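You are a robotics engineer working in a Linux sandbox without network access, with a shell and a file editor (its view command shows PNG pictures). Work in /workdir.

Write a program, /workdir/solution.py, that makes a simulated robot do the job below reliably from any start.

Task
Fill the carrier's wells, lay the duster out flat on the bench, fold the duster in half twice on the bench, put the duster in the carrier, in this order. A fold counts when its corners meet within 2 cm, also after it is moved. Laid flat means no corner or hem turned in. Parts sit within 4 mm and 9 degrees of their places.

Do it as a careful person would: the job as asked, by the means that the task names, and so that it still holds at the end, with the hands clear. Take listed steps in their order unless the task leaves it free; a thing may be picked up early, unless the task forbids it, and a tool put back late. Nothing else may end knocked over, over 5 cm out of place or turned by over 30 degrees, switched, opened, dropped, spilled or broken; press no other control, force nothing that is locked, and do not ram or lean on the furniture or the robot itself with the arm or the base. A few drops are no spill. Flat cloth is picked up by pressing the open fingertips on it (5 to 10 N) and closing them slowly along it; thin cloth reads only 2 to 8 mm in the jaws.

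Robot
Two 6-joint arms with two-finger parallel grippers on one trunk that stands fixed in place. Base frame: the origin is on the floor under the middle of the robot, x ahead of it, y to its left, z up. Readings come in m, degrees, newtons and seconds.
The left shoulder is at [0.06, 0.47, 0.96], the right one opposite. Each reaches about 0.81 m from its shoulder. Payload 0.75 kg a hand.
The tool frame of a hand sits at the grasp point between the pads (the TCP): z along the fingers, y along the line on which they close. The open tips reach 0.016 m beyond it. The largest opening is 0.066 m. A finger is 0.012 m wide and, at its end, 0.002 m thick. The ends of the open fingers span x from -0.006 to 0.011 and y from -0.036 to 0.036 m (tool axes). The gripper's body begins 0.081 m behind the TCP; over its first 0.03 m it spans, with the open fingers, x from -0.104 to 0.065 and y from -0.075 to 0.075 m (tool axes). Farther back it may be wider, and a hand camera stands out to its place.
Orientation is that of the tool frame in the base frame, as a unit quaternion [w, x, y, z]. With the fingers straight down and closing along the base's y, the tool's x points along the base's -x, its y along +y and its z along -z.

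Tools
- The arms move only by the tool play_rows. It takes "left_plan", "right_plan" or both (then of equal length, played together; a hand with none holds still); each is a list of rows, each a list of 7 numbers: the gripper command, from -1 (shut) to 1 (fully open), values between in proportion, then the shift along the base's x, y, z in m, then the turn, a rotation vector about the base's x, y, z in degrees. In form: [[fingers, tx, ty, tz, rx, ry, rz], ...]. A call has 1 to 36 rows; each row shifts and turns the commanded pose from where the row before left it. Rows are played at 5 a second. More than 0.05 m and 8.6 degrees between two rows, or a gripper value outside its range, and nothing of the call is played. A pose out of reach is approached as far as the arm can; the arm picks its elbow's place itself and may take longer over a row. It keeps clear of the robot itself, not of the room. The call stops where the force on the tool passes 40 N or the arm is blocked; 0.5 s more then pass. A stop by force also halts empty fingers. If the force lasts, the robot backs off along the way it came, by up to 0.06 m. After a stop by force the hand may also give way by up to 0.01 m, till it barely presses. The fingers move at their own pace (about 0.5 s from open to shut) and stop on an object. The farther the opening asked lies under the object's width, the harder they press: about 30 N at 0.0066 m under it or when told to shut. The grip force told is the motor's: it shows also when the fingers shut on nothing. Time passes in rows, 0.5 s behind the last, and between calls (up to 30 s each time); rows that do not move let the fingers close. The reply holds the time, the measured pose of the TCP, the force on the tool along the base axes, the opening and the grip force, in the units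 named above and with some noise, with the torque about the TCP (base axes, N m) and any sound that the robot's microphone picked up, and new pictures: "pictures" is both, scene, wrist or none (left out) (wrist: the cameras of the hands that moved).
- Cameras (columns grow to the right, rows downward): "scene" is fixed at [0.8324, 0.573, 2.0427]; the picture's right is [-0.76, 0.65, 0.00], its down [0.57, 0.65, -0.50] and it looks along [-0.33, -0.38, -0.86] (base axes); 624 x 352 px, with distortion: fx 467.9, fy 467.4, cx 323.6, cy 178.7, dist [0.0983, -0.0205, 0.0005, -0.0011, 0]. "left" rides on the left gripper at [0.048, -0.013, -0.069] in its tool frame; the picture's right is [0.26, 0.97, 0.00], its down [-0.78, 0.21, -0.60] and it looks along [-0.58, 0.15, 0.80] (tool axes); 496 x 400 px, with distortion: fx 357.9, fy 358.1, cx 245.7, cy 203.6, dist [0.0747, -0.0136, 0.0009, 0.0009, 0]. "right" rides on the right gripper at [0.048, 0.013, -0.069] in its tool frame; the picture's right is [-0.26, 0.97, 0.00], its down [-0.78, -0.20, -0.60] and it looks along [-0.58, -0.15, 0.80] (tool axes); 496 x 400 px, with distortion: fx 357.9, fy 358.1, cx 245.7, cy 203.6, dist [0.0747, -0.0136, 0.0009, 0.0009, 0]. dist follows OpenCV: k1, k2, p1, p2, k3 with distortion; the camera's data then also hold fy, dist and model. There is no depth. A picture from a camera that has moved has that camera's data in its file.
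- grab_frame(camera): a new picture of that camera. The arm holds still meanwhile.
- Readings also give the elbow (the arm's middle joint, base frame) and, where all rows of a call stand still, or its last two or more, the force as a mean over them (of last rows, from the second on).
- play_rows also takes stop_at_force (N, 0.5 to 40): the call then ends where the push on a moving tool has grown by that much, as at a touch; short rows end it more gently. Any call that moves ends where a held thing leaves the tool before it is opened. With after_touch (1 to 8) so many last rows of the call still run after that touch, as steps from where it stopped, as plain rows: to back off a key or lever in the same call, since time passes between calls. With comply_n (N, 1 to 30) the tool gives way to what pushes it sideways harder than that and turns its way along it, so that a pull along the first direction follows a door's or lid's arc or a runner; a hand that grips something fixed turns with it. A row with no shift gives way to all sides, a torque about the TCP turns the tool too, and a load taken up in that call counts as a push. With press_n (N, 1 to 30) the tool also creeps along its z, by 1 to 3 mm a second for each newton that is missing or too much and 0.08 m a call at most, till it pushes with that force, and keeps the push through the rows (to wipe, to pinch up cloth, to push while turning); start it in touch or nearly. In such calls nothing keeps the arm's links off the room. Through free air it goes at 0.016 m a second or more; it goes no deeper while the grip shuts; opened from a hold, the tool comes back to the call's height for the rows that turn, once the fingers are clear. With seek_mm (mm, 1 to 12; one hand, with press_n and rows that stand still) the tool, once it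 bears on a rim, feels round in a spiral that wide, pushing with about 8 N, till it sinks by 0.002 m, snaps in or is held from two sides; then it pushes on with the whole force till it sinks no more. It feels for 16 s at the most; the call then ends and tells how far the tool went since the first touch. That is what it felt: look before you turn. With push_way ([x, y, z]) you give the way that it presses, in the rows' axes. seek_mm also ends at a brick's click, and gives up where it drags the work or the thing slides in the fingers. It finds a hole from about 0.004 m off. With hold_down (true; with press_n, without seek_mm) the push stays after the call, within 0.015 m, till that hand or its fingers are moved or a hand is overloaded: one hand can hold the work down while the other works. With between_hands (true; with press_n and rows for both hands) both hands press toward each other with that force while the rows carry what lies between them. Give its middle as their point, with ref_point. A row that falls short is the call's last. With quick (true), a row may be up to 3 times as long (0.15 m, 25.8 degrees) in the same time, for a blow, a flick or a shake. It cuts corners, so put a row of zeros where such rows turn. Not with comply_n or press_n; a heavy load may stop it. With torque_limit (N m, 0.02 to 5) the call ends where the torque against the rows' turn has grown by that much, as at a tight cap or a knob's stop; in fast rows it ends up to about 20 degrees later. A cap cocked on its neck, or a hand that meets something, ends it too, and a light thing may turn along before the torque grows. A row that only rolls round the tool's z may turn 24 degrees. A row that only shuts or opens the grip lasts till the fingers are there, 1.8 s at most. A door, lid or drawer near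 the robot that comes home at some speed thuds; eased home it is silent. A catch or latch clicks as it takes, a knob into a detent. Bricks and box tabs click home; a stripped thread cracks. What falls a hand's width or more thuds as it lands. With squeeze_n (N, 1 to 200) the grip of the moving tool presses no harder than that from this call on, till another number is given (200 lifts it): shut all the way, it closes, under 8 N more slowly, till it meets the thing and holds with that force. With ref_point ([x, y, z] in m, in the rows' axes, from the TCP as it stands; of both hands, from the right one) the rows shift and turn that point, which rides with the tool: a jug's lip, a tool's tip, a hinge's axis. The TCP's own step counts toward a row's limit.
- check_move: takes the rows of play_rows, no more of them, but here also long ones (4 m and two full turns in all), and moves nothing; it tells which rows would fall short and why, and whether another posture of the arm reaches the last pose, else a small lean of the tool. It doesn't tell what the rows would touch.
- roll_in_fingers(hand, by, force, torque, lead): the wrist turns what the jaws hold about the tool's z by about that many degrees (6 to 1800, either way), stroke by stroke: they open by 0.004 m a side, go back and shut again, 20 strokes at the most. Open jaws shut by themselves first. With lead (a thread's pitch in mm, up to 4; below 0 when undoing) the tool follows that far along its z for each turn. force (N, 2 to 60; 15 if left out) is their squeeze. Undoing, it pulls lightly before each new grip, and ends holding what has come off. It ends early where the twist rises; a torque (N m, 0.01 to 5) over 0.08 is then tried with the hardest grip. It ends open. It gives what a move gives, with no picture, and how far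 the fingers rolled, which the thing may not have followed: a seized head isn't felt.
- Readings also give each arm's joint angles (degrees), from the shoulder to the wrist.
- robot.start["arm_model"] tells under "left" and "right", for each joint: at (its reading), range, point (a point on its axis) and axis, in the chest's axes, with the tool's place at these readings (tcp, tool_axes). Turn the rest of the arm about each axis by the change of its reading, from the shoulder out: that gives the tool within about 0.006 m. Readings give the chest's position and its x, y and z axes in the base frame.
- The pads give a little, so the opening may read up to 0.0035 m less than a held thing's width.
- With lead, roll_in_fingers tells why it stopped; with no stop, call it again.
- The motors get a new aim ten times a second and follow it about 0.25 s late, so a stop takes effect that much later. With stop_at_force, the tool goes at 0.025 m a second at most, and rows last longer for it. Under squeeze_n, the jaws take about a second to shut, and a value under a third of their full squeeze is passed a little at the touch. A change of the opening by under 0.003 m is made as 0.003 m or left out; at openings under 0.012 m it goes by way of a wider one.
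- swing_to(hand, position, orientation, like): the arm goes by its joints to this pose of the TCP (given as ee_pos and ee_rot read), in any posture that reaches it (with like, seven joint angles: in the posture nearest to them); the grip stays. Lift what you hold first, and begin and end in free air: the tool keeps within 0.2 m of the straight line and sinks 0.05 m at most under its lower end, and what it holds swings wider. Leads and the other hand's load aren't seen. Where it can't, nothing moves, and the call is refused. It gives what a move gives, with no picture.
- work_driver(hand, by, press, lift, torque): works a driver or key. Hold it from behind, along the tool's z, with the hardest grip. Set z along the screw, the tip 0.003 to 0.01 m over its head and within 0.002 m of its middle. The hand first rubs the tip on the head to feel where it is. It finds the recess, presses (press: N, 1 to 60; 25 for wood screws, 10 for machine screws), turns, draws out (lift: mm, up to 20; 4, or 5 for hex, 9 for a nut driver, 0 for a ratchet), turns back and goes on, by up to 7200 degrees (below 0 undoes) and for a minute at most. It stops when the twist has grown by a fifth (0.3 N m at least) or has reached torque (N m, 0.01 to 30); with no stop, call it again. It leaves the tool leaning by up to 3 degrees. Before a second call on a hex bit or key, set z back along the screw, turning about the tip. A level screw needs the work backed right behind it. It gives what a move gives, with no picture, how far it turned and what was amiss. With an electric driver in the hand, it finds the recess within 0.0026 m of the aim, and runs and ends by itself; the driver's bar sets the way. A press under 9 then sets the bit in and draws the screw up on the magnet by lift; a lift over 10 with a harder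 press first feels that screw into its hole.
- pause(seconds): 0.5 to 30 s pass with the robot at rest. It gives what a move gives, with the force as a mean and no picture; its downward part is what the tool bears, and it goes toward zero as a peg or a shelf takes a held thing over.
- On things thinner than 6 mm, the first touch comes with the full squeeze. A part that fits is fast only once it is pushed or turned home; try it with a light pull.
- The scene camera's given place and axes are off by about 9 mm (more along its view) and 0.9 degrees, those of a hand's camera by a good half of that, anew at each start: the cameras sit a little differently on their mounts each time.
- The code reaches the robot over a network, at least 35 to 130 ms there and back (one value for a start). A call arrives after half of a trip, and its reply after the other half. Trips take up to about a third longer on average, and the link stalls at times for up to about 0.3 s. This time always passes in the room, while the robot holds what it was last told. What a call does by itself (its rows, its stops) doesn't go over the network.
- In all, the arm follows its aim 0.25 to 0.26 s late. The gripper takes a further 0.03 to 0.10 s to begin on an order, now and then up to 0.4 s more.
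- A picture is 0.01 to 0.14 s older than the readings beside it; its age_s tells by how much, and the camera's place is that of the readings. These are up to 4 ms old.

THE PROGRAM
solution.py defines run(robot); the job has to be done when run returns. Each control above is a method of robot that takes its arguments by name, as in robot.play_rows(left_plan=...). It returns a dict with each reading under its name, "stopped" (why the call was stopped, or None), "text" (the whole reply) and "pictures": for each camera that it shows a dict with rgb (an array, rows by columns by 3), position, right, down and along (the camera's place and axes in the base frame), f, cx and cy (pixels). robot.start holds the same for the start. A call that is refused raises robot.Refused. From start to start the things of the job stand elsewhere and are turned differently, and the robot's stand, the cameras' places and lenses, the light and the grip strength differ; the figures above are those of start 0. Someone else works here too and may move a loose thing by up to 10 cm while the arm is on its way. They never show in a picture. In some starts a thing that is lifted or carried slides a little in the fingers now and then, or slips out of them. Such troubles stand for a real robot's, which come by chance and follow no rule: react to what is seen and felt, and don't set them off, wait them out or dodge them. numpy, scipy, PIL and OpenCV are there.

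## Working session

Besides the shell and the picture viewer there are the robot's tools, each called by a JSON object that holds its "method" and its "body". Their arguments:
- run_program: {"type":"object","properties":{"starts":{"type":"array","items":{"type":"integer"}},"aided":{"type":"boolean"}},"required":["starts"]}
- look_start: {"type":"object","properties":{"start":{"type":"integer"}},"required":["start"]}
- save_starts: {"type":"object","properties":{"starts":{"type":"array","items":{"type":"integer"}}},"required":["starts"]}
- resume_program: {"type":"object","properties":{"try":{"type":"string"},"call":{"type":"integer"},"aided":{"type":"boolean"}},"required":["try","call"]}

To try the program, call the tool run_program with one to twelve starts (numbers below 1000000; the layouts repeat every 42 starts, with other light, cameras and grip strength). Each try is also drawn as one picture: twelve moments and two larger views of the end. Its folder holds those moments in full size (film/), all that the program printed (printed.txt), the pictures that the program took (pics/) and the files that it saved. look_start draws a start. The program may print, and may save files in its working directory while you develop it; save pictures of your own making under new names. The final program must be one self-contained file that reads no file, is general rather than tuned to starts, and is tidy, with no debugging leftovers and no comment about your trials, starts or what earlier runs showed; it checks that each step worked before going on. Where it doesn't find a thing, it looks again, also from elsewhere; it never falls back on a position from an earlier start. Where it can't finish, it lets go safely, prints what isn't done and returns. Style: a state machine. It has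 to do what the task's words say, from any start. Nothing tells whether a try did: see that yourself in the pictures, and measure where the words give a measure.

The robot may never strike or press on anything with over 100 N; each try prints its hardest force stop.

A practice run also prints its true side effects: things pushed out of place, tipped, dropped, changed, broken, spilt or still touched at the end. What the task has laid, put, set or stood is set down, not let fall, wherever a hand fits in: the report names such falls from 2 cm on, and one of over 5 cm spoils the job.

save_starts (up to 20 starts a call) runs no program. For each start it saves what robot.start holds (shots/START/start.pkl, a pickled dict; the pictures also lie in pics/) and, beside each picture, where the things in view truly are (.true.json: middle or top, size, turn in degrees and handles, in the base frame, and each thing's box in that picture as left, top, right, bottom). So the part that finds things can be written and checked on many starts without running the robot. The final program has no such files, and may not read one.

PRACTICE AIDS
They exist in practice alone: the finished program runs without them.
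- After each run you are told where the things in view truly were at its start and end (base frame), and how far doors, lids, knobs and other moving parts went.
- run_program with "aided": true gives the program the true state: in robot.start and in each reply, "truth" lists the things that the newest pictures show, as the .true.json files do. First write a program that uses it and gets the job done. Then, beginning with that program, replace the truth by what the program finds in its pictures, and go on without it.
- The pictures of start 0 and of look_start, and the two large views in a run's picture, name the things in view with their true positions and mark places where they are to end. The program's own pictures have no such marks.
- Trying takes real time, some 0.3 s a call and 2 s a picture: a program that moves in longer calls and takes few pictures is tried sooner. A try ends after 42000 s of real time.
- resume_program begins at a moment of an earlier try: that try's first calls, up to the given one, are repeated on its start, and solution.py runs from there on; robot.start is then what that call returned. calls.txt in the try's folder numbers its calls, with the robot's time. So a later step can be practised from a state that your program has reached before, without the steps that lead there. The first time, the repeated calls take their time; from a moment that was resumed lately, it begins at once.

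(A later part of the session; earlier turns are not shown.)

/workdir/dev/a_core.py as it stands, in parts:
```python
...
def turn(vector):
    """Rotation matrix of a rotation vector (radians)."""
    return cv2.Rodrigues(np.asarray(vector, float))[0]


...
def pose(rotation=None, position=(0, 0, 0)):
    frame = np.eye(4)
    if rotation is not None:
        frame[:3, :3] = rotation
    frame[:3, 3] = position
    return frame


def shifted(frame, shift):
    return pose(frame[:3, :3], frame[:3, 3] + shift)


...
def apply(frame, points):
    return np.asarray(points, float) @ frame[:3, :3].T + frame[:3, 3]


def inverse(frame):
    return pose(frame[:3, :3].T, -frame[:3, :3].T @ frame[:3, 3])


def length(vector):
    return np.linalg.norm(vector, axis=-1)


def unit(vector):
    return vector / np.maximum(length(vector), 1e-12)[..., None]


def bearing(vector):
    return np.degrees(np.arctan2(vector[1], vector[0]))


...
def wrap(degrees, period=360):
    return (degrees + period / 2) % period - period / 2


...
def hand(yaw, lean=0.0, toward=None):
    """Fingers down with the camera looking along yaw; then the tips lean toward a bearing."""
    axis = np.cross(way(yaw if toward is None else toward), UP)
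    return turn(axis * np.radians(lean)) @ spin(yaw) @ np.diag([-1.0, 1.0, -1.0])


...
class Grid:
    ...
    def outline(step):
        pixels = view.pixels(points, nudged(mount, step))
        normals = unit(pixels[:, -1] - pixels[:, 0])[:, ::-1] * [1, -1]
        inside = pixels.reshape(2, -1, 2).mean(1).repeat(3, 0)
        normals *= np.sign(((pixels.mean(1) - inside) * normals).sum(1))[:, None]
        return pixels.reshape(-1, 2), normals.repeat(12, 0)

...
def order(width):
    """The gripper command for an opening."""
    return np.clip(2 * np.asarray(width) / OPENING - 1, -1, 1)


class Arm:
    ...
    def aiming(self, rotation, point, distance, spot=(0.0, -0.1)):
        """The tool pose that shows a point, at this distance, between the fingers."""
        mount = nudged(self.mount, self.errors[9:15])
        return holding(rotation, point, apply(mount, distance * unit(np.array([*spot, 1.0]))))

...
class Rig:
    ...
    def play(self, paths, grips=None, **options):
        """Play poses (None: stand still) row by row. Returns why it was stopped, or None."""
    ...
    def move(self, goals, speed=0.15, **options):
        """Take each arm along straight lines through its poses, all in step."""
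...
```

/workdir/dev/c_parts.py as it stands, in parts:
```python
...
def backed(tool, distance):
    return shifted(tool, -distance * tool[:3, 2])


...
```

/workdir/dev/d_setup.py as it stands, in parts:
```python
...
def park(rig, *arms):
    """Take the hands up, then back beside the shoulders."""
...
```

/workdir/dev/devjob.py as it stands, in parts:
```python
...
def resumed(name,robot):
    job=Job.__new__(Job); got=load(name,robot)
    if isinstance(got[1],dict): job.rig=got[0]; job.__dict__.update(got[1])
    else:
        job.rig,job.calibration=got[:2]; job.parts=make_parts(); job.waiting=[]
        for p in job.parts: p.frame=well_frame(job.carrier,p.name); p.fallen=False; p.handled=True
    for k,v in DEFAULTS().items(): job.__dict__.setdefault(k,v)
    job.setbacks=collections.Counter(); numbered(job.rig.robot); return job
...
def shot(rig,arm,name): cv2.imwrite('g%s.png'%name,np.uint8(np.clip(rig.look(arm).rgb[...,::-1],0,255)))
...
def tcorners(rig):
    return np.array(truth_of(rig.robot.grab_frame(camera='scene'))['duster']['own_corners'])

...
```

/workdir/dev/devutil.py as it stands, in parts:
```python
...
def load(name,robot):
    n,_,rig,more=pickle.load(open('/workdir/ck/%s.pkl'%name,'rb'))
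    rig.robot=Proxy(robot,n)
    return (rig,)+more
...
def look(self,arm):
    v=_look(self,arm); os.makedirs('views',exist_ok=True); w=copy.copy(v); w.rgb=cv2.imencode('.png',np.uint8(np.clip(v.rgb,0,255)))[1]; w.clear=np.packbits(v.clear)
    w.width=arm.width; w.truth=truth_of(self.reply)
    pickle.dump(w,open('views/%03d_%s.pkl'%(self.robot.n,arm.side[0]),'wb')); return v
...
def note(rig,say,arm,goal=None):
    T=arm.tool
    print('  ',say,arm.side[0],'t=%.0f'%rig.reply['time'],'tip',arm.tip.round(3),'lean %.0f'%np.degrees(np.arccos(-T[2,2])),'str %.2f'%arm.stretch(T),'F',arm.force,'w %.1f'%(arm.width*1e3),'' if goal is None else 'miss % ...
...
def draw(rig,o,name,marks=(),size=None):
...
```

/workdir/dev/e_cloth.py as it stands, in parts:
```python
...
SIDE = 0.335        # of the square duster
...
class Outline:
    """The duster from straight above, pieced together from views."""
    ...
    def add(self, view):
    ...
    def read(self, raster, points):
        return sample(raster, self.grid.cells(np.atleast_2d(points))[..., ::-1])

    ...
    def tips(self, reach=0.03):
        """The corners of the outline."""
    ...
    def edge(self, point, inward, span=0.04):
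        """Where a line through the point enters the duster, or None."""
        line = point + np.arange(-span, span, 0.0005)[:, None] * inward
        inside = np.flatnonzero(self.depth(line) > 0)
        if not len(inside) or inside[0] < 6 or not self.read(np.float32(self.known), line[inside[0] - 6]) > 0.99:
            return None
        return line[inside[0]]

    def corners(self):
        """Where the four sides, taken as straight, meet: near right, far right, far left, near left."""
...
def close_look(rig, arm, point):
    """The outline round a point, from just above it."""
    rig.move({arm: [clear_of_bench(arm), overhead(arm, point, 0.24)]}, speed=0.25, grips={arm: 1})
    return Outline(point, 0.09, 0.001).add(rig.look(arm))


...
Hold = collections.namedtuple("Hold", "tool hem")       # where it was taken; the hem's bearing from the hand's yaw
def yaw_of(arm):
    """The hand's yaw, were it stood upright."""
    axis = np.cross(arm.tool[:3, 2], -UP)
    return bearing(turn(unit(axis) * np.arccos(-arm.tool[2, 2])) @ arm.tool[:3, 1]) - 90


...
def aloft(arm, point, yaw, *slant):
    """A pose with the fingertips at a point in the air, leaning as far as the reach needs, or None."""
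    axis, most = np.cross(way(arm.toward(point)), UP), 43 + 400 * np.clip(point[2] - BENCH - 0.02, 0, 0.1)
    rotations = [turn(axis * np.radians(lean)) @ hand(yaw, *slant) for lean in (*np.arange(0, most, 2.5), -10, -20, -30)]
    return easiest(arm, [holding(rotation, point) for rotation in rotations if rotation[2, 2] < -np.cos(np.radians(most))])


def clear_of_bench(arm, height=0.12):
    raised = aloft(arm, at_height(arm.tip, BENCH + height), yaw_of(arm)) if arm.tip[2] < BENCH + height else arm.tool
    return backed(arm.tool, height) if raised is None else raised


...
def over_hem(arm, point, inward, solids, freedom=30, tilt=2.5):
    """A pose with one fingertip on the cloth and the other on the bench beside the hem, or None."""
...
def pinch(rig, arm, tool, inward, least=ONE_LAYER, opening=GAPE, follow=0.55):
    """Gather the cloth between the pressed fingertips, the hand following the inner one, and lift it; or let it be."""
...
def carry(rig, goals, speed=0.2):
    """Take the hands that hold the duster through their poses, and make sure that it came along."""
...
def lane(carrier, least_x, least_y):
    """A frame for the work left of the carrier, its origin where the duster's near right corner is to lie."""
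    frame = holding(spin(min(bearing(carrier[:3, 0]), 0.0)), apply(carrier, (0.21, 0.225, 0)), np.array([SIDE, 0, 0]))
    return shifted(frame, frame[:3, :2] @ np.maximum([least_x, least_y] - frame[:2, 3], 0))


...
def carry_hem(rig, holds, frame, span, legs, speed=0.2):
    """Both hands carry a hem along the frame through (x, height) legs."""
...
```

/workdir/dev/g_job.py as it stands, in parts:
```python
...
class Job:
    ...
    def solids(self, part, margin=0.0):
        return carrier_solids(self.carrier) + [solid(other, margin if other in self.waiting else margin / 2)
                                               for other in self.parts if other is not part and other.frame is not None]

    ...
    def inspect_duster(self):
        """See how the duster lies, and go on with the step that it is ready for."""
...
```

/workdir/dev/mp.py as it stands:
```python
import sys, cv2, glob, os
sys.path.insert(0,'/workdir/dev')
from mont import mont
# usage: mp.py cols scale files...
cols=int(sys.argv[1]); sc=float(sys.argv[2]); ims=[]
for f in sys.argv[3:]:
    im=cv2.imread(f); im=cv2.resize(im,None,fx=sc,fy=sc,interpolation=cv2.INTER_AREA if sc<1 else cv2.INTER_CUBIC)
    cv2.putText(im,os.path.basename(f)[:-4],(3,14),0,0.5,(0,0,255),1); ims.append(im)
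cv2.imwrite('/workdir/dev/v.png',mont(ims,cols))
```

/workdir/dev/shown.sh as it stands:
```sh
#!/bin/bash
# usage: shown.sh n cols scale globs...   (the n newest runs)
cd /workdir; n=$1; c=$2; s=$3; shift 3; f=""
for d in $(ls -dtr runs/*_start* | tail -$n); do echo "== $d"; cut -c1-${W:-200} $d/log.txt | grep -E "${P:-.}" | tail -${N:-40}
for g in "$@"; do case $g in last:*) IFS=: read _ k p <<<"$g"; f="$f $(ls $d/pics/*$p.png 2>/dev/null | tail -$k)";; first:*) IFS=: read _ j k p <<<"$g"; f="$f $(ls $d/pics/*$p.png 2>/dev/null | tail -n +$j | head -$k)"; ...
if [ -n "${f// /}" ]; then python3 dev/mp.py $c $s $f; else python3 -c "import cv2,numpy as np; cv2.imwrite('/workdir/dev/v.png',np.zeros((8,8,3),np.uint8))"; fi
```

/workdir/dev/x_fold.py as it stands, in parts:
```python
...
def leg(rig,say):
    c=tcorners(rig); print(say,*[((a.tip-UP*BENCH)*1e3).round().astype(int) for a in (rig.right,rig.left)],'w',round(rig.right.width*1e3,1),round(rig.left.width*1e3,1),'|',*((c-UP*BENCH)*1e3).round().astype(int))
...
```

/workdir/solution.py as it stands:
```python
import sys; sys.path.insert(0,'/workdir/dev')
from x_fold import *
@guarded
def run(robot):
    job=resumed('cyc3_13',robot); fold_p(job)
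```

View /workdir/dev/v.png

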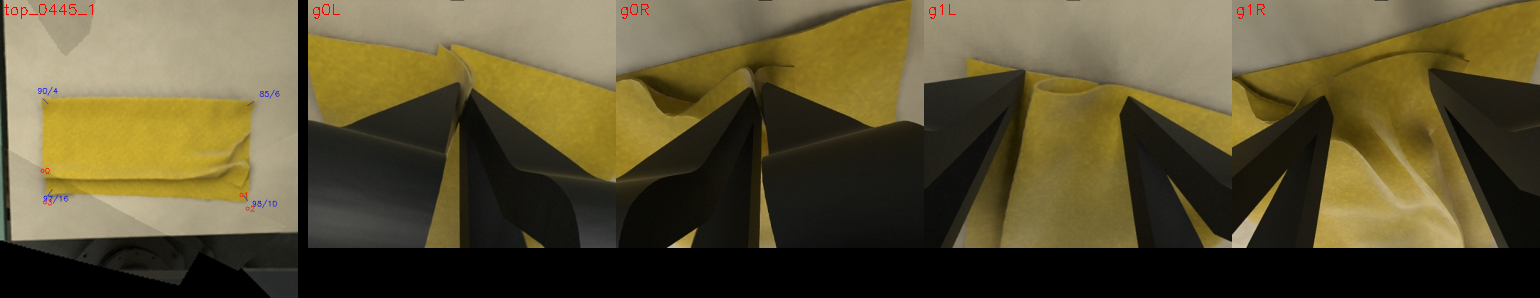

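```bash
cd /workdir; cat >> dev/x_fold.py <<'E'
def take_b(job,arm,tip,other,e,tl=3.0,follow=0.7):
    rig=job.rig
    for k in range(3):
        o=close_look(rig,arm,tip.point+0.02*tip.inward); tip=min(o.tips(),key=lambda t:length(t.point-tip.point))
        b=unit(other-tip.point); a=np.cross(b,UP); a*=np.sign(a@tip.inward)
        p=o.edge(tip.point+0.025*b,a)+e*a; p=o.edge(p+0.006*a,b)-0.006*a
        if pinch(rig,arm,over_hem(arm,p,b,job.solids(None),tilt=tl),b,follow=follow): break
    leg(rig,'TAKEN'); job.holds[arm]=Hold(arm.tool,wrap(bearing(b)-yaw_of(arm)))
def fold_b(job,e=0.008,slack=0.008,wipe=0.02):
    rig,holds=job.rig,job.holds; o=job.outline; q=o.corners(); L,R=rig.arms
    a,b=[min(o.tips(),key=lambda t:length(t.point-q[i])) for i in (0,3)]
    park(rig,L); take_b(job,R,a,b.point,e); take_b(job,L,b,a.point,e)
    frame=lane(job.carrier,0.3,0.01); full=SIDE-2*0.03; span=full-slack; ahead=frame[:3,0]; depth=e
    carry(rig,{arm:[backed(arm.tool,0.08)] for arm in holds})
    before=apply(inverse(frame)@job.carrier,[(-0.185,0.25,0),(-0.185,0.55,0)])[:,0].min()
    carry_hem(rig,holds,frame,span,[(before,0.38),(before,0.29)]); leg(rig,'hang')
    carry_hem(rig,holds,frame,span,[(-0.02,0.28),(0.1,0.23),(0.19,0.175)],speed=0.15)
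    carry_hem(rig,holds,frame,span,[(0.235,0.175)],speed=0.06); leg(rig,'drag')
    carry_hem(rig,holds,frame,span,[(0.19,0.155),(0.115,0.125),(0.05,0.075)],speed=0.1); shot(rig,L,'0L'); shot(rig,R,'0R')
    middle=0.016+span/2; c=apply(inverse(frame),tcorners(rig)+(0.009,-0.002,0)); c=c[np.argsort(c[:,2])[:2]]; c=c[np.argsort(c[:,1])]
    skew=(c[0,0]-c[1,0])/0.33; lower=frame@pose(turn(UP*skew),(*c.mean(0)[:2],0)); ahead=lower[:3,0]; print('lower',c.mean(0)-(0,middle,0),skew)
    def at(arm,s,x,apart,z): return aloft(arm,apply(lower,(x,-s*apart/2,z)),bearing(s*lower[:3,1])-holds[arm].hem)
    carry(rig,{arm:[at(arm,s,*l) for l in ((depth+0.012,span,0.04),(depth,full,0.014))] for arm,s in ((R,1),(L,-1))},speed=0.06); leg(rig,'low')
    rig.play({arm:[None]*3 for arm in holds},dict.fromkeys(holds,order(0.036))); leg(rig,'open'); shot(rig,L,'1L'); shot(rig,R,'1R')
    rig.move({arm:shifted(arm.tool,-s*wipe*lower[:3,1]) for arm,s in ((R,1),(L,-1))},speed=0.08)
    rig.move({arm:clear_of_bench(arm) for arm in holds}); holds.clear(); leg(rig,'off')
    job.expected=apply(frame,(SIDE/4,SIDE/2,0)); job.folds=0; return job.inspect_duster()
E
sed -i 's/fold_p(job)/fold_b(job)/' solution.py
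```

```text
(no output)
```

{"method": "resume_program", "body": {"try": "075_start13", "call": 398, "aided": true}}

```text
start 13: the program ran to its end; ended at 720 s after 45 calls; force stops 0; side effects: none; picture: runs/092_start13/film.png
truly, at the start (base frame, m): screen spray middle [0.601, -0.429, 0.796], turned -87.0 degrees; contact cleaner middle [0.593, -0.299, 0.791], turned -87.0 degrees; dusting brush middle [0.585, -0.174, 0.784], turned -87.0 degrees; heat paste middle [0.605, -0.494, 0.767], turned -87.0 degrees; solder dispenser middle [0.597, -0.364, 0.775], turned -87.0 degrees; fuse pack middle [0.589, -0.234, 0.77], turned -87.0 degrees; duster middle [0.482, 0.097, 0.761], its own corners [[0.456, 0.102, 0.741], [0.404, 0.032, 0.761], [0.609, 0.074, 0.741], [0.515, 0.204, 0.742]], 24% lying open; bench top [0.582, -0.272, 0.74], turned -88.0 degrees; carrier top [0.395, -0.292, 0.744], turned -88.0 degrees; house-call carrier middle [0.397, -0.357, 0.757], turned -88.0 degrees; long steel tray middle [0.595, -0.334, 0.746], turned -87.0 degrees
truly, at the end (base frame, m): screen spray middle [0.473, -0.434, 0.796], turned -135.0 degrees; contact cleaner middle [0.475, -0.498, 0.791], turned -103.0 degrees; dusting brush middle [0.404, -0.436, 0.784], turned -144.0 degrees; heat paste middle [0.407, -0.499, 0.767], turned 175.0 degrees; solder dispenser middle [0.335, -0.439, 0.775], turned -95.0 degrees; fuse pack middle [0.336, -0.502, 0.77], turned -88.0 degrees; duster middle [0.402, 0.161, 0.743], its own corners [[0.308, 0.323, 0.741], [0.313, 0.0, 0.749], [0.332, 0.002, 0.741], [0.361, 0.337, 0.741]], 55% lying open; bench top [0.582, -0.272, 0.74], turned -88.0 degrees; carrier top [0.396, -0.292, 0.744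], turned -88.0 degrees; house-call carrier middle [0.398, -0.357, 0.757], turned -88.0 degrees; folded blue t-shirt middle [0.484, -0.759, 0.769], turned -87.0 degrees; folded blue t-shirt middle [0.491, -0.766, 0.749], turned -90.0 degrees; long steel tray middle [0.595, -0.334, 0.746], turned -86.0 degrees
```

```bash
cd /workdir; P='^[0-9]+ +([^c ]|c[^a])' W=185 N=60 dev/shown.sh 1 5 0.62 'top*.png' 'g*.png'
```

```text
== runs/092_start13
407    PINCH r t=671 tip [ 0.276 -0.053  0.764] lean 3 str 0.76 F [-1.   0.4 -3.3] w 1.9  
408 TAKEN [276 -53  24] [327 529 252] w 1.9 65.9 | [254 253   1] [261 -55  40] [588 -86   1] [592 248   1]
416    PINCH l t=684 tip [0.274 0.23  0.765] lean 3 str 0.52 F [-0.3  0.  -3.1] w 1.9  
417 TAKEN [276 -53  25] [274 230  25] w 1.9 1.9 | [263 232  26] [262 -55  40] [583 -77   1] [582 256   1]
420 hang [210  30 288] [210 295 292] w 1.9 1.9 | [200 295 297] [198  29 305] [190  15 -15] [171 336  10]
423 drag [533  27 172] [536 292 171] w 1.9 1.9 | [527 290 173] [516  21 185] [330   9   1] [360 337   1]
427 lower [0.0545 0.0115 0.001 ] -0.09393939393939385
429 low [345  31  10] [373 307  15] w 1.9 1.9 | [364 307  16] [331  29  23] [330  10   1] [361 337   1]
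431 open [345  30   9] [373 307  14] w 35.8 35.8 | [361 308  20] [325  17   7] [330  10   1] [360 336   1]
436 off [344  10 119] [373 330 119] w 35.8 35.8 | [308 323   1] [313   0   9] [332   2   1] [361 337   1]
443    SHAPE area 0.0618 sides [187. 341. 186. 333.] corners [-12.  -9.  -4. -11.] strays [ -5.  -9. -14. -10.] [5. 5. 4. 1.] at [ 0.3137 -0.0027]
443    TRUE open 0.55 top 0.758 pairs(01 12 23 30 02 13) [323.  21. 336.  55. 322. 340.] z [1. 9. 1. 1.]
443 STATE folds None t=720
```

View /workdir/dev/v.png

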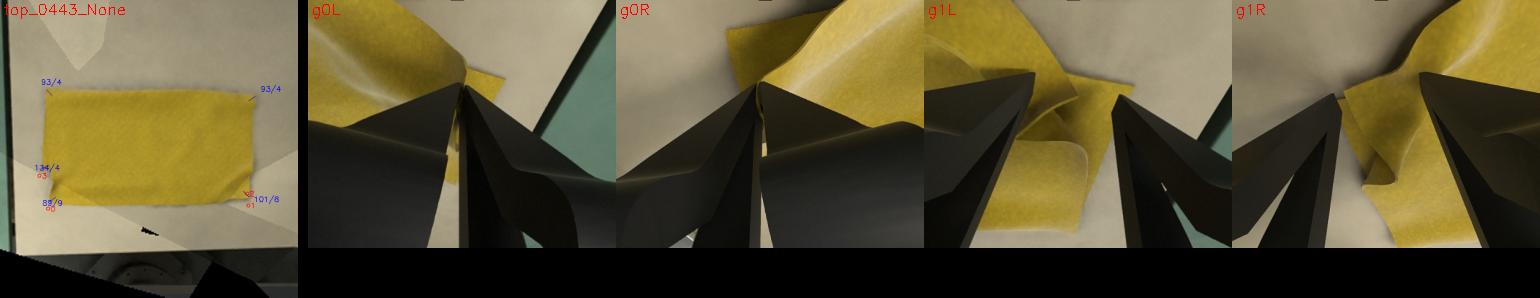

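```bash
cd /workdir; sed -i 's/def fold_b(job,e=0.008,slack=0.008,wipe=0.02):/def fold_b(job,e=0.008,slack=0.008,wipe=0.02,more=(0,0)):/; s/for l in ((depth+0.012,span,0.04),(depth,full,0.014))\]/for l in ((depth+more[s<0]+0.012,span,0.04),(depth+more[s<0],full,0.014))]/' dev/x_fold.py
cat > solution.py <<'E'
import sys; sys.path.insert(0,'/workdir/dev')
from x_fold import *
@guarded
def run(robot):
    job=resumed('cyc3_13',robot); fold_b(job,more=(0.04,0.065)); rig=job.rig; L=rig.left; q=job.outline.corners()
    for i in (0,3):
        for k,(d,lean) in enumerate(((0.2,-15),(0.2,15))):
            p=q[i]+(0.02,0,0); rig.move({L:L.aiming(hand(-20 if i else 0,lean+(0 if i else 5)),p,d,(0,-0.2))},grips={L:1}); shot(rig,L,'2_%d%d'%(i,k))
E
```

```text
(no output)
```

{"method": "resume_program", "body": {"try": "075_start13", "call": 398, "aided": true}}

```text
start 13: the program ran to its end; ended at 736 s after 53 calls; force stops 0; side effects: none; picture: runs/093_start13/film.png
truly, at the start (base frame, m): screen spray middle [0.601, -0.429, 0.796], turned -87.0 degrees; contact cleaner middle [0.593, -0.299, 0.791], turned -87.0 degrees; dusting brush middle [0.585, -0.174, 0.784], turned -87.0 degrees; heat paste middle [0.605, -0.494, 0.767], turned -87.0 degrees; solder dispenser middle [0.597, -0.364, 0.775], turned -87.0 degrees; fuse pack middle [0.589, -0.234, 0.77], turned -87.0 degrees; duster middle [0.482, 0.097, 0.761], its own corners [[0.456, 0.102, 0.741], [0.404, 0.032, 0.761], [0.609, 0.074, 0.741], [0.515, 0.204, 0.742]], 24% lying open; bench top [0.582, -0.272, 0.74], turned -88.0 degrees; carrier top [0.395, -0.292, 0.744], turned -88.0 degrees; house-call carrier middle [0.397, -0.357, 0.757], turned -88.0 degrees; long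 steel tray middle [0.595, -0.334, 0.746], turned -87.0 degrees
truly, at the end (base frame, m): screen spray middle [0.473, -0.434, 0.796], turned -135.0 degrees; contact cleaner middle [0.475, -0.498, 0.791], turned -103.0 degrees; dusting brush middle [0.404, -0.436, 0.784], turned -144.0 degrees; heat paste middle [0.407, -0.499, 0.767], turned 175.0 degrees; solder dispenser middle [0.335, -0.439, 0.775], turned -95.0 degrees; fuse pack middle [0.336, -0.502, 0.77], turned -88.0 degrees; duster middle [0.42, 0.163, 0.745], its own corners [[0.466, 0.292, 0.776], [0.436, -0.002, 0.747], [0.33, 0.01, 0.741], [0.358, 0.339, 0.741]], 44% lying open; bench top [0.582, -0.272, 0.74], turned -88.0 degrees; carrier top [0.396, -0.292, 0.744], turned -88.0 degrees; blue lead middle [0.421, 0.507, 0.743]; white plug middle [0.285, 0.56, 0.746], turned -88.0 degrees; white lead middle [0.419, 0.562, 0.743]; yellow plug middle [0.292, 0.615, 0.746], turned -88.0 degrees; blue plug middle [0.552, 0.513, 0.746], turned -88.0 degrees; house-call carrier middle [0.398, -0.357, 0.757], turned -88.0 degrees; yellow lead middle [0.417, 0.618, 0.743]
```

```bash
cd /workdir; P='drag|low|open|off|SHAPE|STATE' W=185 N=60 dev/shown.sh 1 3 0.85 'top*.png' 'g2*.png'
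```

```text
== runs/093_start13
423 drag [533  27 172] [535 294 171] w 1.9 1.9 | [528 291 173] [516  22 185] [330  11   1] [355 339   1]
427 lower [0.053  0.0135 0.001 ] -0.08484848484848476
429 low [387  30  13] [434 305  14] w 1.9 1.9 | [426 304  15] [372  28  26] [330  11   1] [358 339   1]
431 open [386  31  12] [433 305  13] w 35.8 35.8 | [424 306  35] [367  41  22] [330  11   1] [358 339   1]
436 off [389  13 119] [432 328 119] w 35.8 35.8 | [466 292  36] [436  -2   7] [330  10   1] [358 339   1]
443    SHAPE area 0.0485 sides [160. 339. 129. 340.] corners [-14. -10.  -2.   0.] strays [-12.  -8.  -1.  -2.] [5. 3. 2. 2.] at [ 0.3397 -0.004 ]
443    TRUE open 0.44 top 0.78 pairs(01 12 23 30 02 13) [297. 107. 330. 123. 315. 350.] z [36.  7.  1.  1.]
443 STATE folds None t=722
```

View /workdir/dev/v.png

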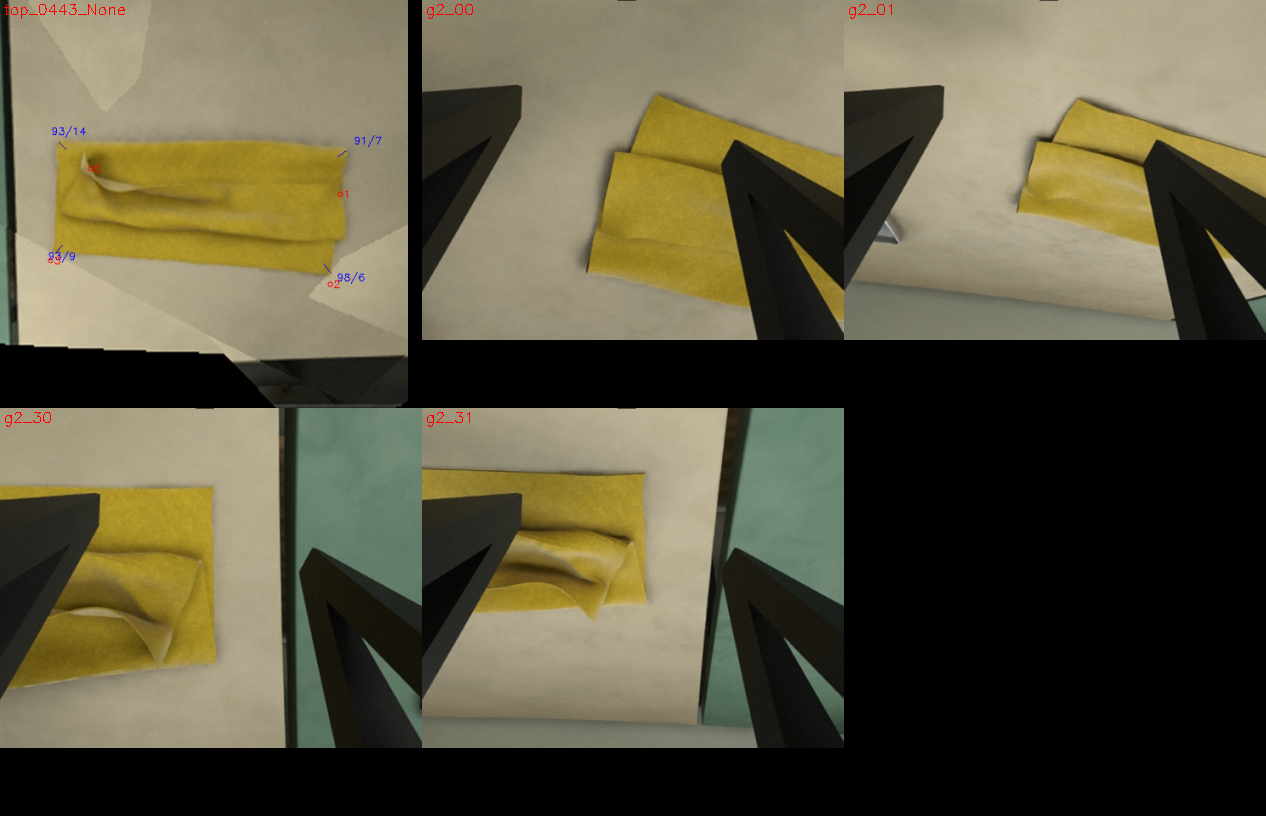

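```bash
cd /workdir; cat >> dev/x_fold.py <<'E'
def lower_corner(rig,arm,expected,ahead,across):
    o=Outline(expected,0.09,0.001).add(rig.look(arm))
    def off(p,inward,half):
        pts=[o.edge(p+s*np.cross(UP,inward),inward,0.05) for s in np.arange(-half,half,0.002)]
        d=[(q-p)@inward for q in pts if q is not None]; return np.median(d) if len(d)>2 else None
    h=off(expected+0.03*across,ahead,0.012); s=None if h is None else off(expected+(h+0.012)*ahead,across,0.007)
    c=None if s is None else expected+h*ahead+s*across
    draw(rig,o,'hem',[expected]+([] if c is None else [c])); print('CORNER',arm.side,h,s,c); return c
def fold_b(job,e=0.008,slack=0.008,wipe=0.02,out=0.028,z=0.014,slant=0):
    rig,holds=job.rig,job.holds; o=job.outline; q=o.corners(); L,R=rig.arms; S=((R,1),(L,-1))
    a,b=[min(o.tips(),key=lambda t:length(t.point-q[i])) for i in (0,3)]
    park(rig,L); take_b(job,R,a,b.point,e); take_b(job,L,b,a.point,e)
    frame=lane(job.carrier,0.3,0.01); span=SIDE-2*0.03-slack; ahead,across=frame[:3,0],frame[:3,1]
    carry(rig,{arm:[backed(arm.tool,0.08)] for arm in holds})
    before=apply(inverse(frame)@job.carrier,[(-0.185,0.25,0),(-0.185,0.55,0)])[:,0].min()
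    carry_hem(rig,holds,frame,span,[(before,0.38),(before,0.3)]); leg(rig,'hang')
    carry_hem(rig,holds,frame,span,[(-0.02,0.28),(0.09,0.23),(0.17,0.175)],speed=0.15)
    carry_hem(rig,holds,frame,span,[(0.2,0.16)],speed=0.06); leg(rig,'drag')
    middle=0.016+span/2
    def at(arm,s,p,*sl): return aloft(arm,p,bearing(s*across)-holds[arm].hem,*sl)
    carry(rig,{arm:[at(arm,s,apply(frame,(x,middle-s*span/2,zz)),-l,bearing(ahead)) for x,zz,l in ((0.15,0.125,15),(0.075,0.07,35))] for arm,s in S},speed=0.1); leg(rig,'look')
    for arm in holds: note(rig,'  look',arm)
    c={arm:lower_corner(rig,arm,apply(frame,(0.01,middle-s*SIDE/2,0)),ahead,s*across) for arm,s in S}
    across=unit(c[L]-c[R]); ahead=np.cross(across,UP); m=(c[L]+c[R])/2
    carry(rig,{arm:[at(arm,s,m+x*ahead-s*y*across+UP*zz,slant,bearing(s*across)) for x,y,zz in ((e+0.02,span/2,0.04),(e,SIDE/2-out,z))] for arm,s in S},speed=0.06); leg(rig,'low')
    rig.play({arm:[None]*3 for arm in holds},dict.fromkeys(holds,order(0.036))); leg(rig,'open')
    rig.move({arm:shifted(arm.tool,-s*wipe*across) for arm,s in S},speed=0.08)
    rig.move({arm:clear_of_bench(arm) for arm in holds}); holds.clear(); leg(rig,'off')
    job.expected=apply(frame,(SIDE/4,SIDE/2,0)); job.folds=0; return job.inspect_duster()
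E
cat > solution.py <<'E'
import sys; sys.path.insert(0,'/workdir/dev')
from x_fold import *
@guarded
def run(robot):
    job=resumed('cyc3_13',robot); fold_b(job,slant=25)
E
```

```text
(no output)
```

{"method": "resume_program", "body": {"try": "075_start13", "call": 398, "aided": true}}

```text
start 13: the program ran to its end; ended at 698 s after 29 calls; force stops 0; side effects: hc cloth is still touched; picture: runs/094_start13/film.png
truly, at the start (base frame, m): screen spray middle [0.601, -0.429, 0.796], turned -87.0 degrees; contact cleaner middle [0.593, -0.299, 0.791], turned -87.0 degrees; dusting brush middle [0.585, -0.174, 0.784], turned -87.0 degrees; heat paste middle [0.605, -0.494, 0.767], turned -87.0 degrees; solder dispenser middle [0.597, -0.364, 0.775], turned -87.0 degrees; fuse pack middle [0.589, -0.234, 0.77], turned -87.0 degrees; duster middle [0.482, 0.097, 0.761], its own corners [[0.456, 0.102, 0.741], [0.404, 0.032, 0.761], [0.609, 0.074, 0.741], [0.515, 0.204, 0.742]], 24% lying open; bench top [0.582, -0.272, 0.74], turned -88.0 degrees; carrier top [0.395, -0.292, 0.744], turned -88.0 degrees; house-call carrier middle [0.397, -0.357, 0.757], turned -88.0 degrees; long steel tray middle [0.595, -0.334, 0.746], turned -87.0 degrees
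truly, at the end (base frame, m): screen spray middle [0.473, -0.434, 0.796], turned -135.0 degrees; contact cleaner middle [0.475, -0.498, 0.791], turned -103.0 degrees; dusting brush middle [0.404, -0.436, 0.784], turned -144.0 degrees; heat paste middle [0.407, -0.499, 0.767], turned 175.0 degrees; solder dispenser middle [0.335, -0.439, 0.775], turned -95.0 degrees; fuse pack middle [0.336, -0.502, 0.77], turned -88.0 degrees; duster middle [0.384, 0.155, 0.751], its own corners [[0.365, 0.293, 0.811], [0.378, 0.019, 0.831], [0.281, -0.006, 0.741], [0.289, 0.325, 0.741]], 55% lying open; bench top [0.582, -0.272, 0.74], turned -88.0 degrees; carrier top [0.396, -0.292, 0.744], turned -88.0 degrees; blue lead middle [0.421, 0.507, 0.743]; blue plug middle [0.29, 0.505, 0.746], turned -88.0 degrees; white lead middle [0.419, 0.562, 0.743]; blue plug middle [0.552, 0.513, 0.746], turned -88.0 degrees; white plug middle [0.285, 0.56, 0.746], turned -88.0 degrees; white plug middle [0.553, 0.568, 0.746], turned -88.0 degrees; yellow lead middle [0.417, 0.618, 0.743]
427 CRASH File "solution.py", line 5, in run | job=resumed('cyc3_13',robot); fold_b(job,slant=25) | File "/workdir/dev/x_fold.py", line 85, in fold_b | across=unit(c[L]-c[R]); ahead=np.cross(across,UP); m=(c[L]+c[R])/2 | ~~~~^~~~~ | TypeError: unsupported operand type(s) for -: 'float' and 'NoneType'
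```

```bash
cd /workdir; P='drag|look|CORN|low|open|off|SHAPE|STATE' W=185 N=60 dev/shown.sh 1 3 0.8 'top*.png' 'near*hem.png'
```

```text
== runs/094_start13
423 drag [497  24 154] [499 293 159] w 1.9 1.9 | [491 291 161] [489  18 174] [281  -6   1] [289 325   1]
425 look [377  28  77] [374 293  70] w 1.9 1.9 | [365 293  71] [378  19  91] [281  -6   1] [289 325   1]
425      look r t=696 tip [0.377 0.028 0.817] lean 31 str 0.92 F [ 0.2 -0.1  1.1] w 1.9  
425      look l t=696 tip [0.374 0.293 0.81 ] lean 35 str 0.78 F [-0.5  0.3  0.4] w 1.9  
426 CORNER right None None None
427 CORNER left -0.008499999999999952 0.00550000000000006 [0.3015 0.3215 0.74  ]
```

View /workdir/dev/v.png

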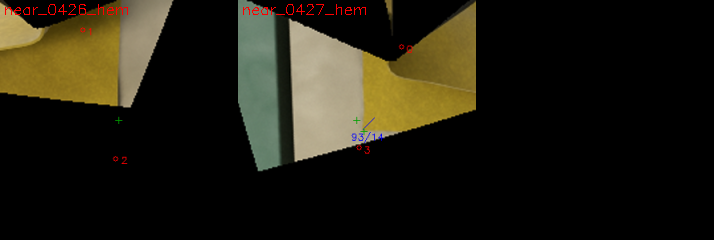

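```bash
cd /workdir; python3 - <<'E'
s=open('dev/x_fold.py').read()
a=s.rindex("    carry(rig,{arm:[at(arm,s,apply(frame,(x,middle-s*span/2,zz)),-l"); b=s.rindex("    across=unit(c[L]-c[R])")
s=s[:a]+'''    c={L:None,R:None}
    for legs in (((0.15,0.125,20),(0.065,0.07,45)),((0.04,0.06,45),),((0.015,0.055,45),)):
        carry(rig,{arm:[at(arm,s,apply(frame,(x,middle-s*span/2,zz)),l,bearing(ahead)+s*145) for x,zz,l in legs] for arm,s in S},speed=0.1); leg(rig,'look')
        c={arm:lower_corner(rig,arm,apply(frame,(0.0,middle-s*SIDE/2,0)),ahead,s*across) for arm,s in S}
        if c[L] is not None and c[R] is not None: break
'''+s[b:]
open('dev/x_fold.py','w').write(s)
E
```

```text
(no output)
```

{"method": "resume_program", "body": {"try": "075_start13", "call": 398, "aided": true}}

```text
start 13: the program ran to its end; ended at 718 s after 43 calls; force stops 0; side effects: none; picture: runs/095_start13/film.png
truly, at the start (base frame, m): screen spray middle [0.601, -0.429, 0.796], turned -87.0 degrees; contact cleaner middle [0.593, -0.299, 0.791], turned -87.0 degrees; dusting brush middle [0.585, -0.174, 0.784], turned -87.0 degrees; heat paste middle [0.605, -0.494, 0.767], turned -87.0 degrees; solder dispenser middle [0.597, -0.364, 0.775], turned -87.0 degrees; fuse pack middle [0.589, -0.234, 0.77], turned -87.0 degrees; duster middle [0.482, 0.097, 0.761], its own corners [[0.456, 0.102, 0.741], [0.404, 0.032, 0.761], [0.609, 0.074, 0.741], [0.515, 0.204, 0.742]], 24% lying open; bench top [0.582, -0.272, 0.74], turned -88.0 degrees; carrier top [0.395, -0.292, 0.744], turned -88.0 degrees; house-call carrier middle [0.397, -0.357, 0.757], turned -88.0 degrees; long steel tray middle [0.595, -0.334, 0.746], turned -87.0 degrees
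truly, at the end (base frame, m): screen spray middle [0.473, -0.434, 0.796], turned -135.0 degrees; contact cleaner middle [0.475, -0.498, 0.791], turned -103.0 degrees; dusting brush middle [0.404, -0.436, 0.784], turned -144.0 degrees; heat paste middle [0.407, -0.499, 0.767], turned 175.0 degrees; solder dispenser middle [0.335, -0.439, 0.775], turned -95.0 degrees; fuse pack middle [0.336, -0.502, 0.77], turned -88.0 degrees; duster middle [0.374, 0.164, 0.742], its own corners [[0.304, 0.331, 0.744], [0.286, 0.009, 0.753], [0.283, 0.002, 0.741], [0.306, 0.338, 0.741]], 51% lying open; bench top [0.582, -0.272, 0.74], turned -88.0 degrees; carrier top [0.396, -0.292, 0.744], turned -88.0 degrees; house-call carrier middle [0.398, -0.357, 0.757], turned -88.0 degrees; folded blue t-shirt middle [0.484, -0.759, 0.769], turned -87.0 degrees; folded blue t-shirt middle [0.491, -0.766, 0.749], turned -90.0 degrees; long steel tray middle [0.595, -0.334, 0.746], turned -86.0 degrees
```

```bash
cd /workdir; P='drag|look|CORN|low|open|off|SHAPE|STATE' W=185 N=60 dev/shown.sh 1 5 0.8 'top*.png' 'near*hem.png'
```

```text
== runs/095_start13
423 drag [498  24 156] [498 295 157] w 1.9 1.8 | [483 292 170] [482  20 169] [285   8   1] [305 337   1]
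425 look [365  27  75] [366 291  73] w 1.9 1.6 | [356 297  86] [356  16  84] [285   8   1] [306 338   1]
426 CORNER right -0.0014999999999999458 0.016000000000000056 [0.2985 0.008  0.74  ]
427 CORNER left 0.01650000000000007 -0.007499999999999951 [0.3165 0.3345 0.74  ]
429 low [305  30  13] [322 310  17] w 1.9 1.6 | [305 317  28] [288  24  25] [284   8   1] [306 338   1]
431 open [304  30  12] [321 310  16] w 35.8 35.5 | [302 329  12] [287  14  14] [283   8   1] [306 339   1]
434 off [305  14 116] [324 330 118] w 35.8 35.5 | [304 331   4] [286   9  13] [283   2   1] [306 338   1]
441    SHAPE area 0.0562 sides [165. 334. 168. 336.] corners [-3. -2. -4. -3.] strays [-2. -3. -2. -2.] [4. 2. 5. 5.] at [0.2946 0.0006]
441    TRUE open 0.51 top 0.757 pairs(01 12 23 30 02 13) [323.  14. 337.   8. 330. 330.] z [ 4. 13.  1.  1.]
441 STATE folds 1 t=718
```

View /workdir/dev/v.png

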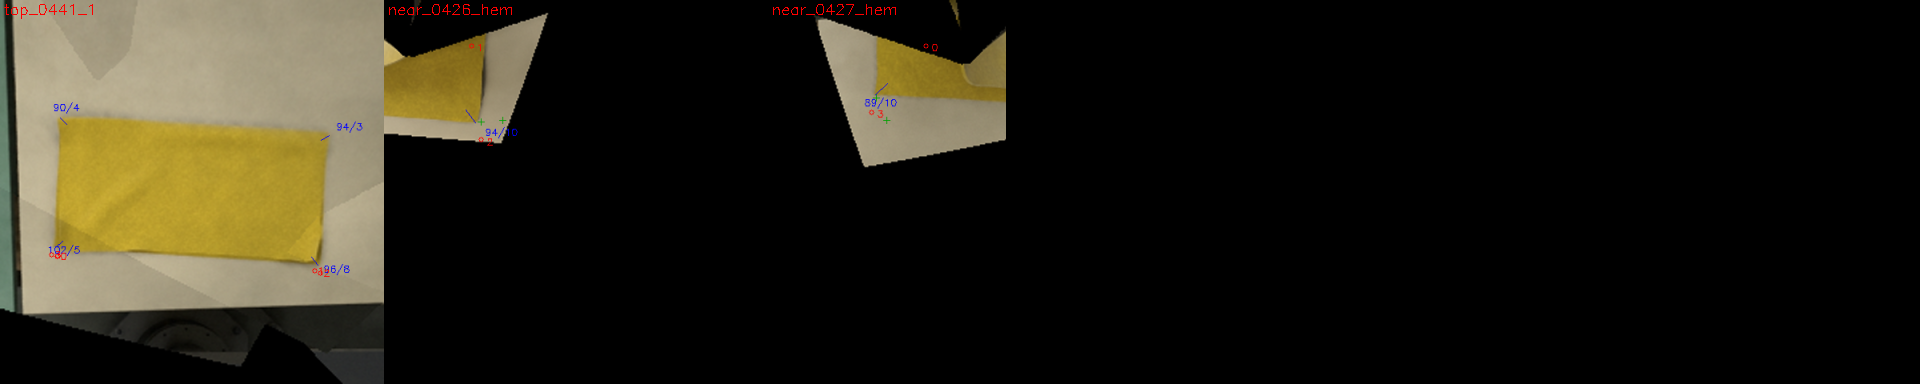

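```bash
cd /workdir; cat > dev/t41.py <<'E'
import sys,pickle,glob; sys.path.insert(0,'/workdir/dev')
from devjob import *
lay=pickle.load(open('/workdir/ck/layouts.pkl','rb')); print(type(lay), lay[0] if not isinstance(lay,dict) else list(lay.items())[0])
E
python3 dev/t41.py | cut -c1-400; grep -l layouts.pkl dev/*.py; grep -n "def hand_points" -A32 dev/c_parts.py; grep -n "def park" -A12 dev/d_setup.py; grep -n "def let_go" -A22 dev/c_parts.py
```

```text
<class 'dict'> (0, array([[ 0.9962, -0.0872,  0.    ,  0.4147],
       [ 0.0872,  0.9962,  0.    , -0.1938],
       [ 0.    ,  0.    ,  1.    ,  0.74  ],
       [ 0.    ,  0.    ,  0.    ,  1.    ]]))
dev/t38.py
dev/t40.py
dev/t41.py
11:def hand_points(opening):
12-    """Points on the fingers, the camera and the front of the gripper's body, in the tool frame."""
13-    fingers = [(x, side * y, TIP[2] - back) for back in np.arange(0, 0.1, 0.008) for side in (1, -1)
14-               for x in np.linspace(-0.004 - 0.313 * back, 0.01 + 0.222 * back, 4)
15-               for y in np.linspace(opening / 2, opening / 2 + 0.003 + 0.37 * back, 3)]
16-    body = [(x, y, -0.081) for x in np.linspace(-0.104, 0.065, 12) for y in np.linspace(-0.075, 0.075, 11)
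17-            if abs(x) < 0.05 or abs(y) < 0.035]
18-    camera = [(x, y, -0.066) for x in (0.035, 0.05, 0.065) for y in (-0.03, -0.015, 0, 0.015, 0.03)]
19-    return np.array(fingers + body + camera)
20-
21-
22-def solid(part, margin=0.0):
23-    """An obstacle: the frame of its foot, its half sizes and the radius by which its plan is rounded."""
24-    half = part.points.max(0) * ([0, 0, 0.5] if part.round else [1, 1, 0.5]) + UP * margin / 4
25-    return part.frame, half, part.radius * part.round + margin
26-
27-
28-def carrier_solids(carrier):
29-    """The deck and the walls with their handles."""
30-    boxes = (((0, -0.112), (0.112, 0.068, DECK / 2)), ((0.11, 0), (0.003, 0.18, 0.016)),
31-             ((-0.11, 0), (0.003, 0.18, 0.016)), ((0, 0.188), (0.112, 0.013, 0.017)), ((0, -0.188), (0.112, 0.013, 0.017)))
32-    return [(carrier @ pose(position=(x, y, 0)), np.array(half), 0.0) for (x, y), half in boxes]
33-
34-
35-def clearance(points, solids):
36-    least = points[:, 2].min() - BENCH
37-    for frame, half, radius in solids:
38-        beyond = abs(apply(inverse(frame), points) - UP * half[2]) - half
39-        sideways = length(np.maximum(beyond[:, :2], 0)) + np.minimum(beyond[:, :2].max(1), 0) - radius
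40-        least = min(least, np.maximum(sideways, beyond[:, 2]).min())
41-    return least
42-
43-
6:def park(rig, *arms):
7-    """Take the hands up, then back beside the shoulders."""
8-    goals = {}
9-    for arm in arms:
10-        side = np.sign(arm.shoulder[1])
11-        rest = pose(hand(10 * side), (arm.shoulder[0] + 0.27, arm.shoulder[1] + 0.06 * side, BENCH + 0.27))
12-        lifted = shifted(arm.tool, UP * max(0.0, BENCH + 0.2 - arm.tool[2, 3]))
13-        while arm.stretch(lifted) > 0.97:
14-            lifted = shifted(lifted, -0.01 * way(arm.toward(lifted[:3, 3])))
15-        goals[arm] = [lifted, rest]
16-    rig.move(goals, speed=0.2)
17-
18-
191:def let_go(rig):
192-    """Lower a part that is still held until it touches down, and open the fingers."""
193-    arm = rig.right
194-    if arm.grip == -1 and arm.width > 0.012:
195-        rig.move({arm: shifted(arm.tool, UP * (BENCH - arm.tip[2]))}, speed=0.025, stop_at_force=8)
196-        rig.set_grip(arm, arm.width + 0.012)
197-
198-
199-def grasp(rig, arm, part, hold):
200-    """Go in, make sure that the part is still there, shut the fingers on it and lift it a little."""
201-    tool, width = part.frame @ hold, width_in(part, hold)
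202-    rig.move({arm: [hovering(tool), backed(tool, 0.065)]}, grips={arm: order(width + SPARE)})
203-    rig.move({arm: backed(tool, 0.04)}, speed=0.08)
204-    view = rig.look(arm)
205-    frame, share = part.fit(view, colour_maps(view), part.frame, part.freedom(part.fallen) * [1, 1, 1, 1, 1, 2])
206-    print('   near %.2f' % share, (frame[:3, 3] - part.frame[:3, 3]) * 1e3)  # DEV
207-    if share < 0.55:
208-        raise Setback(f"the {part.name} is no longer where it was seen")
209-    tool = frame @ hold
210-    stop = rig.move({arm: [backed(tool, 0.03), backed(tool, 0.012)]}, speed=0.06) or rig.move({arm: tool}, speed=0.04)
211-    if stop or length(gap(arm.tool, tool)[3:]) > 0.008:
212-        raise Setback(f"the hand did not get to the {part.name}")
213-    rig.settle({arm: tool}, 0.002, 2)
```

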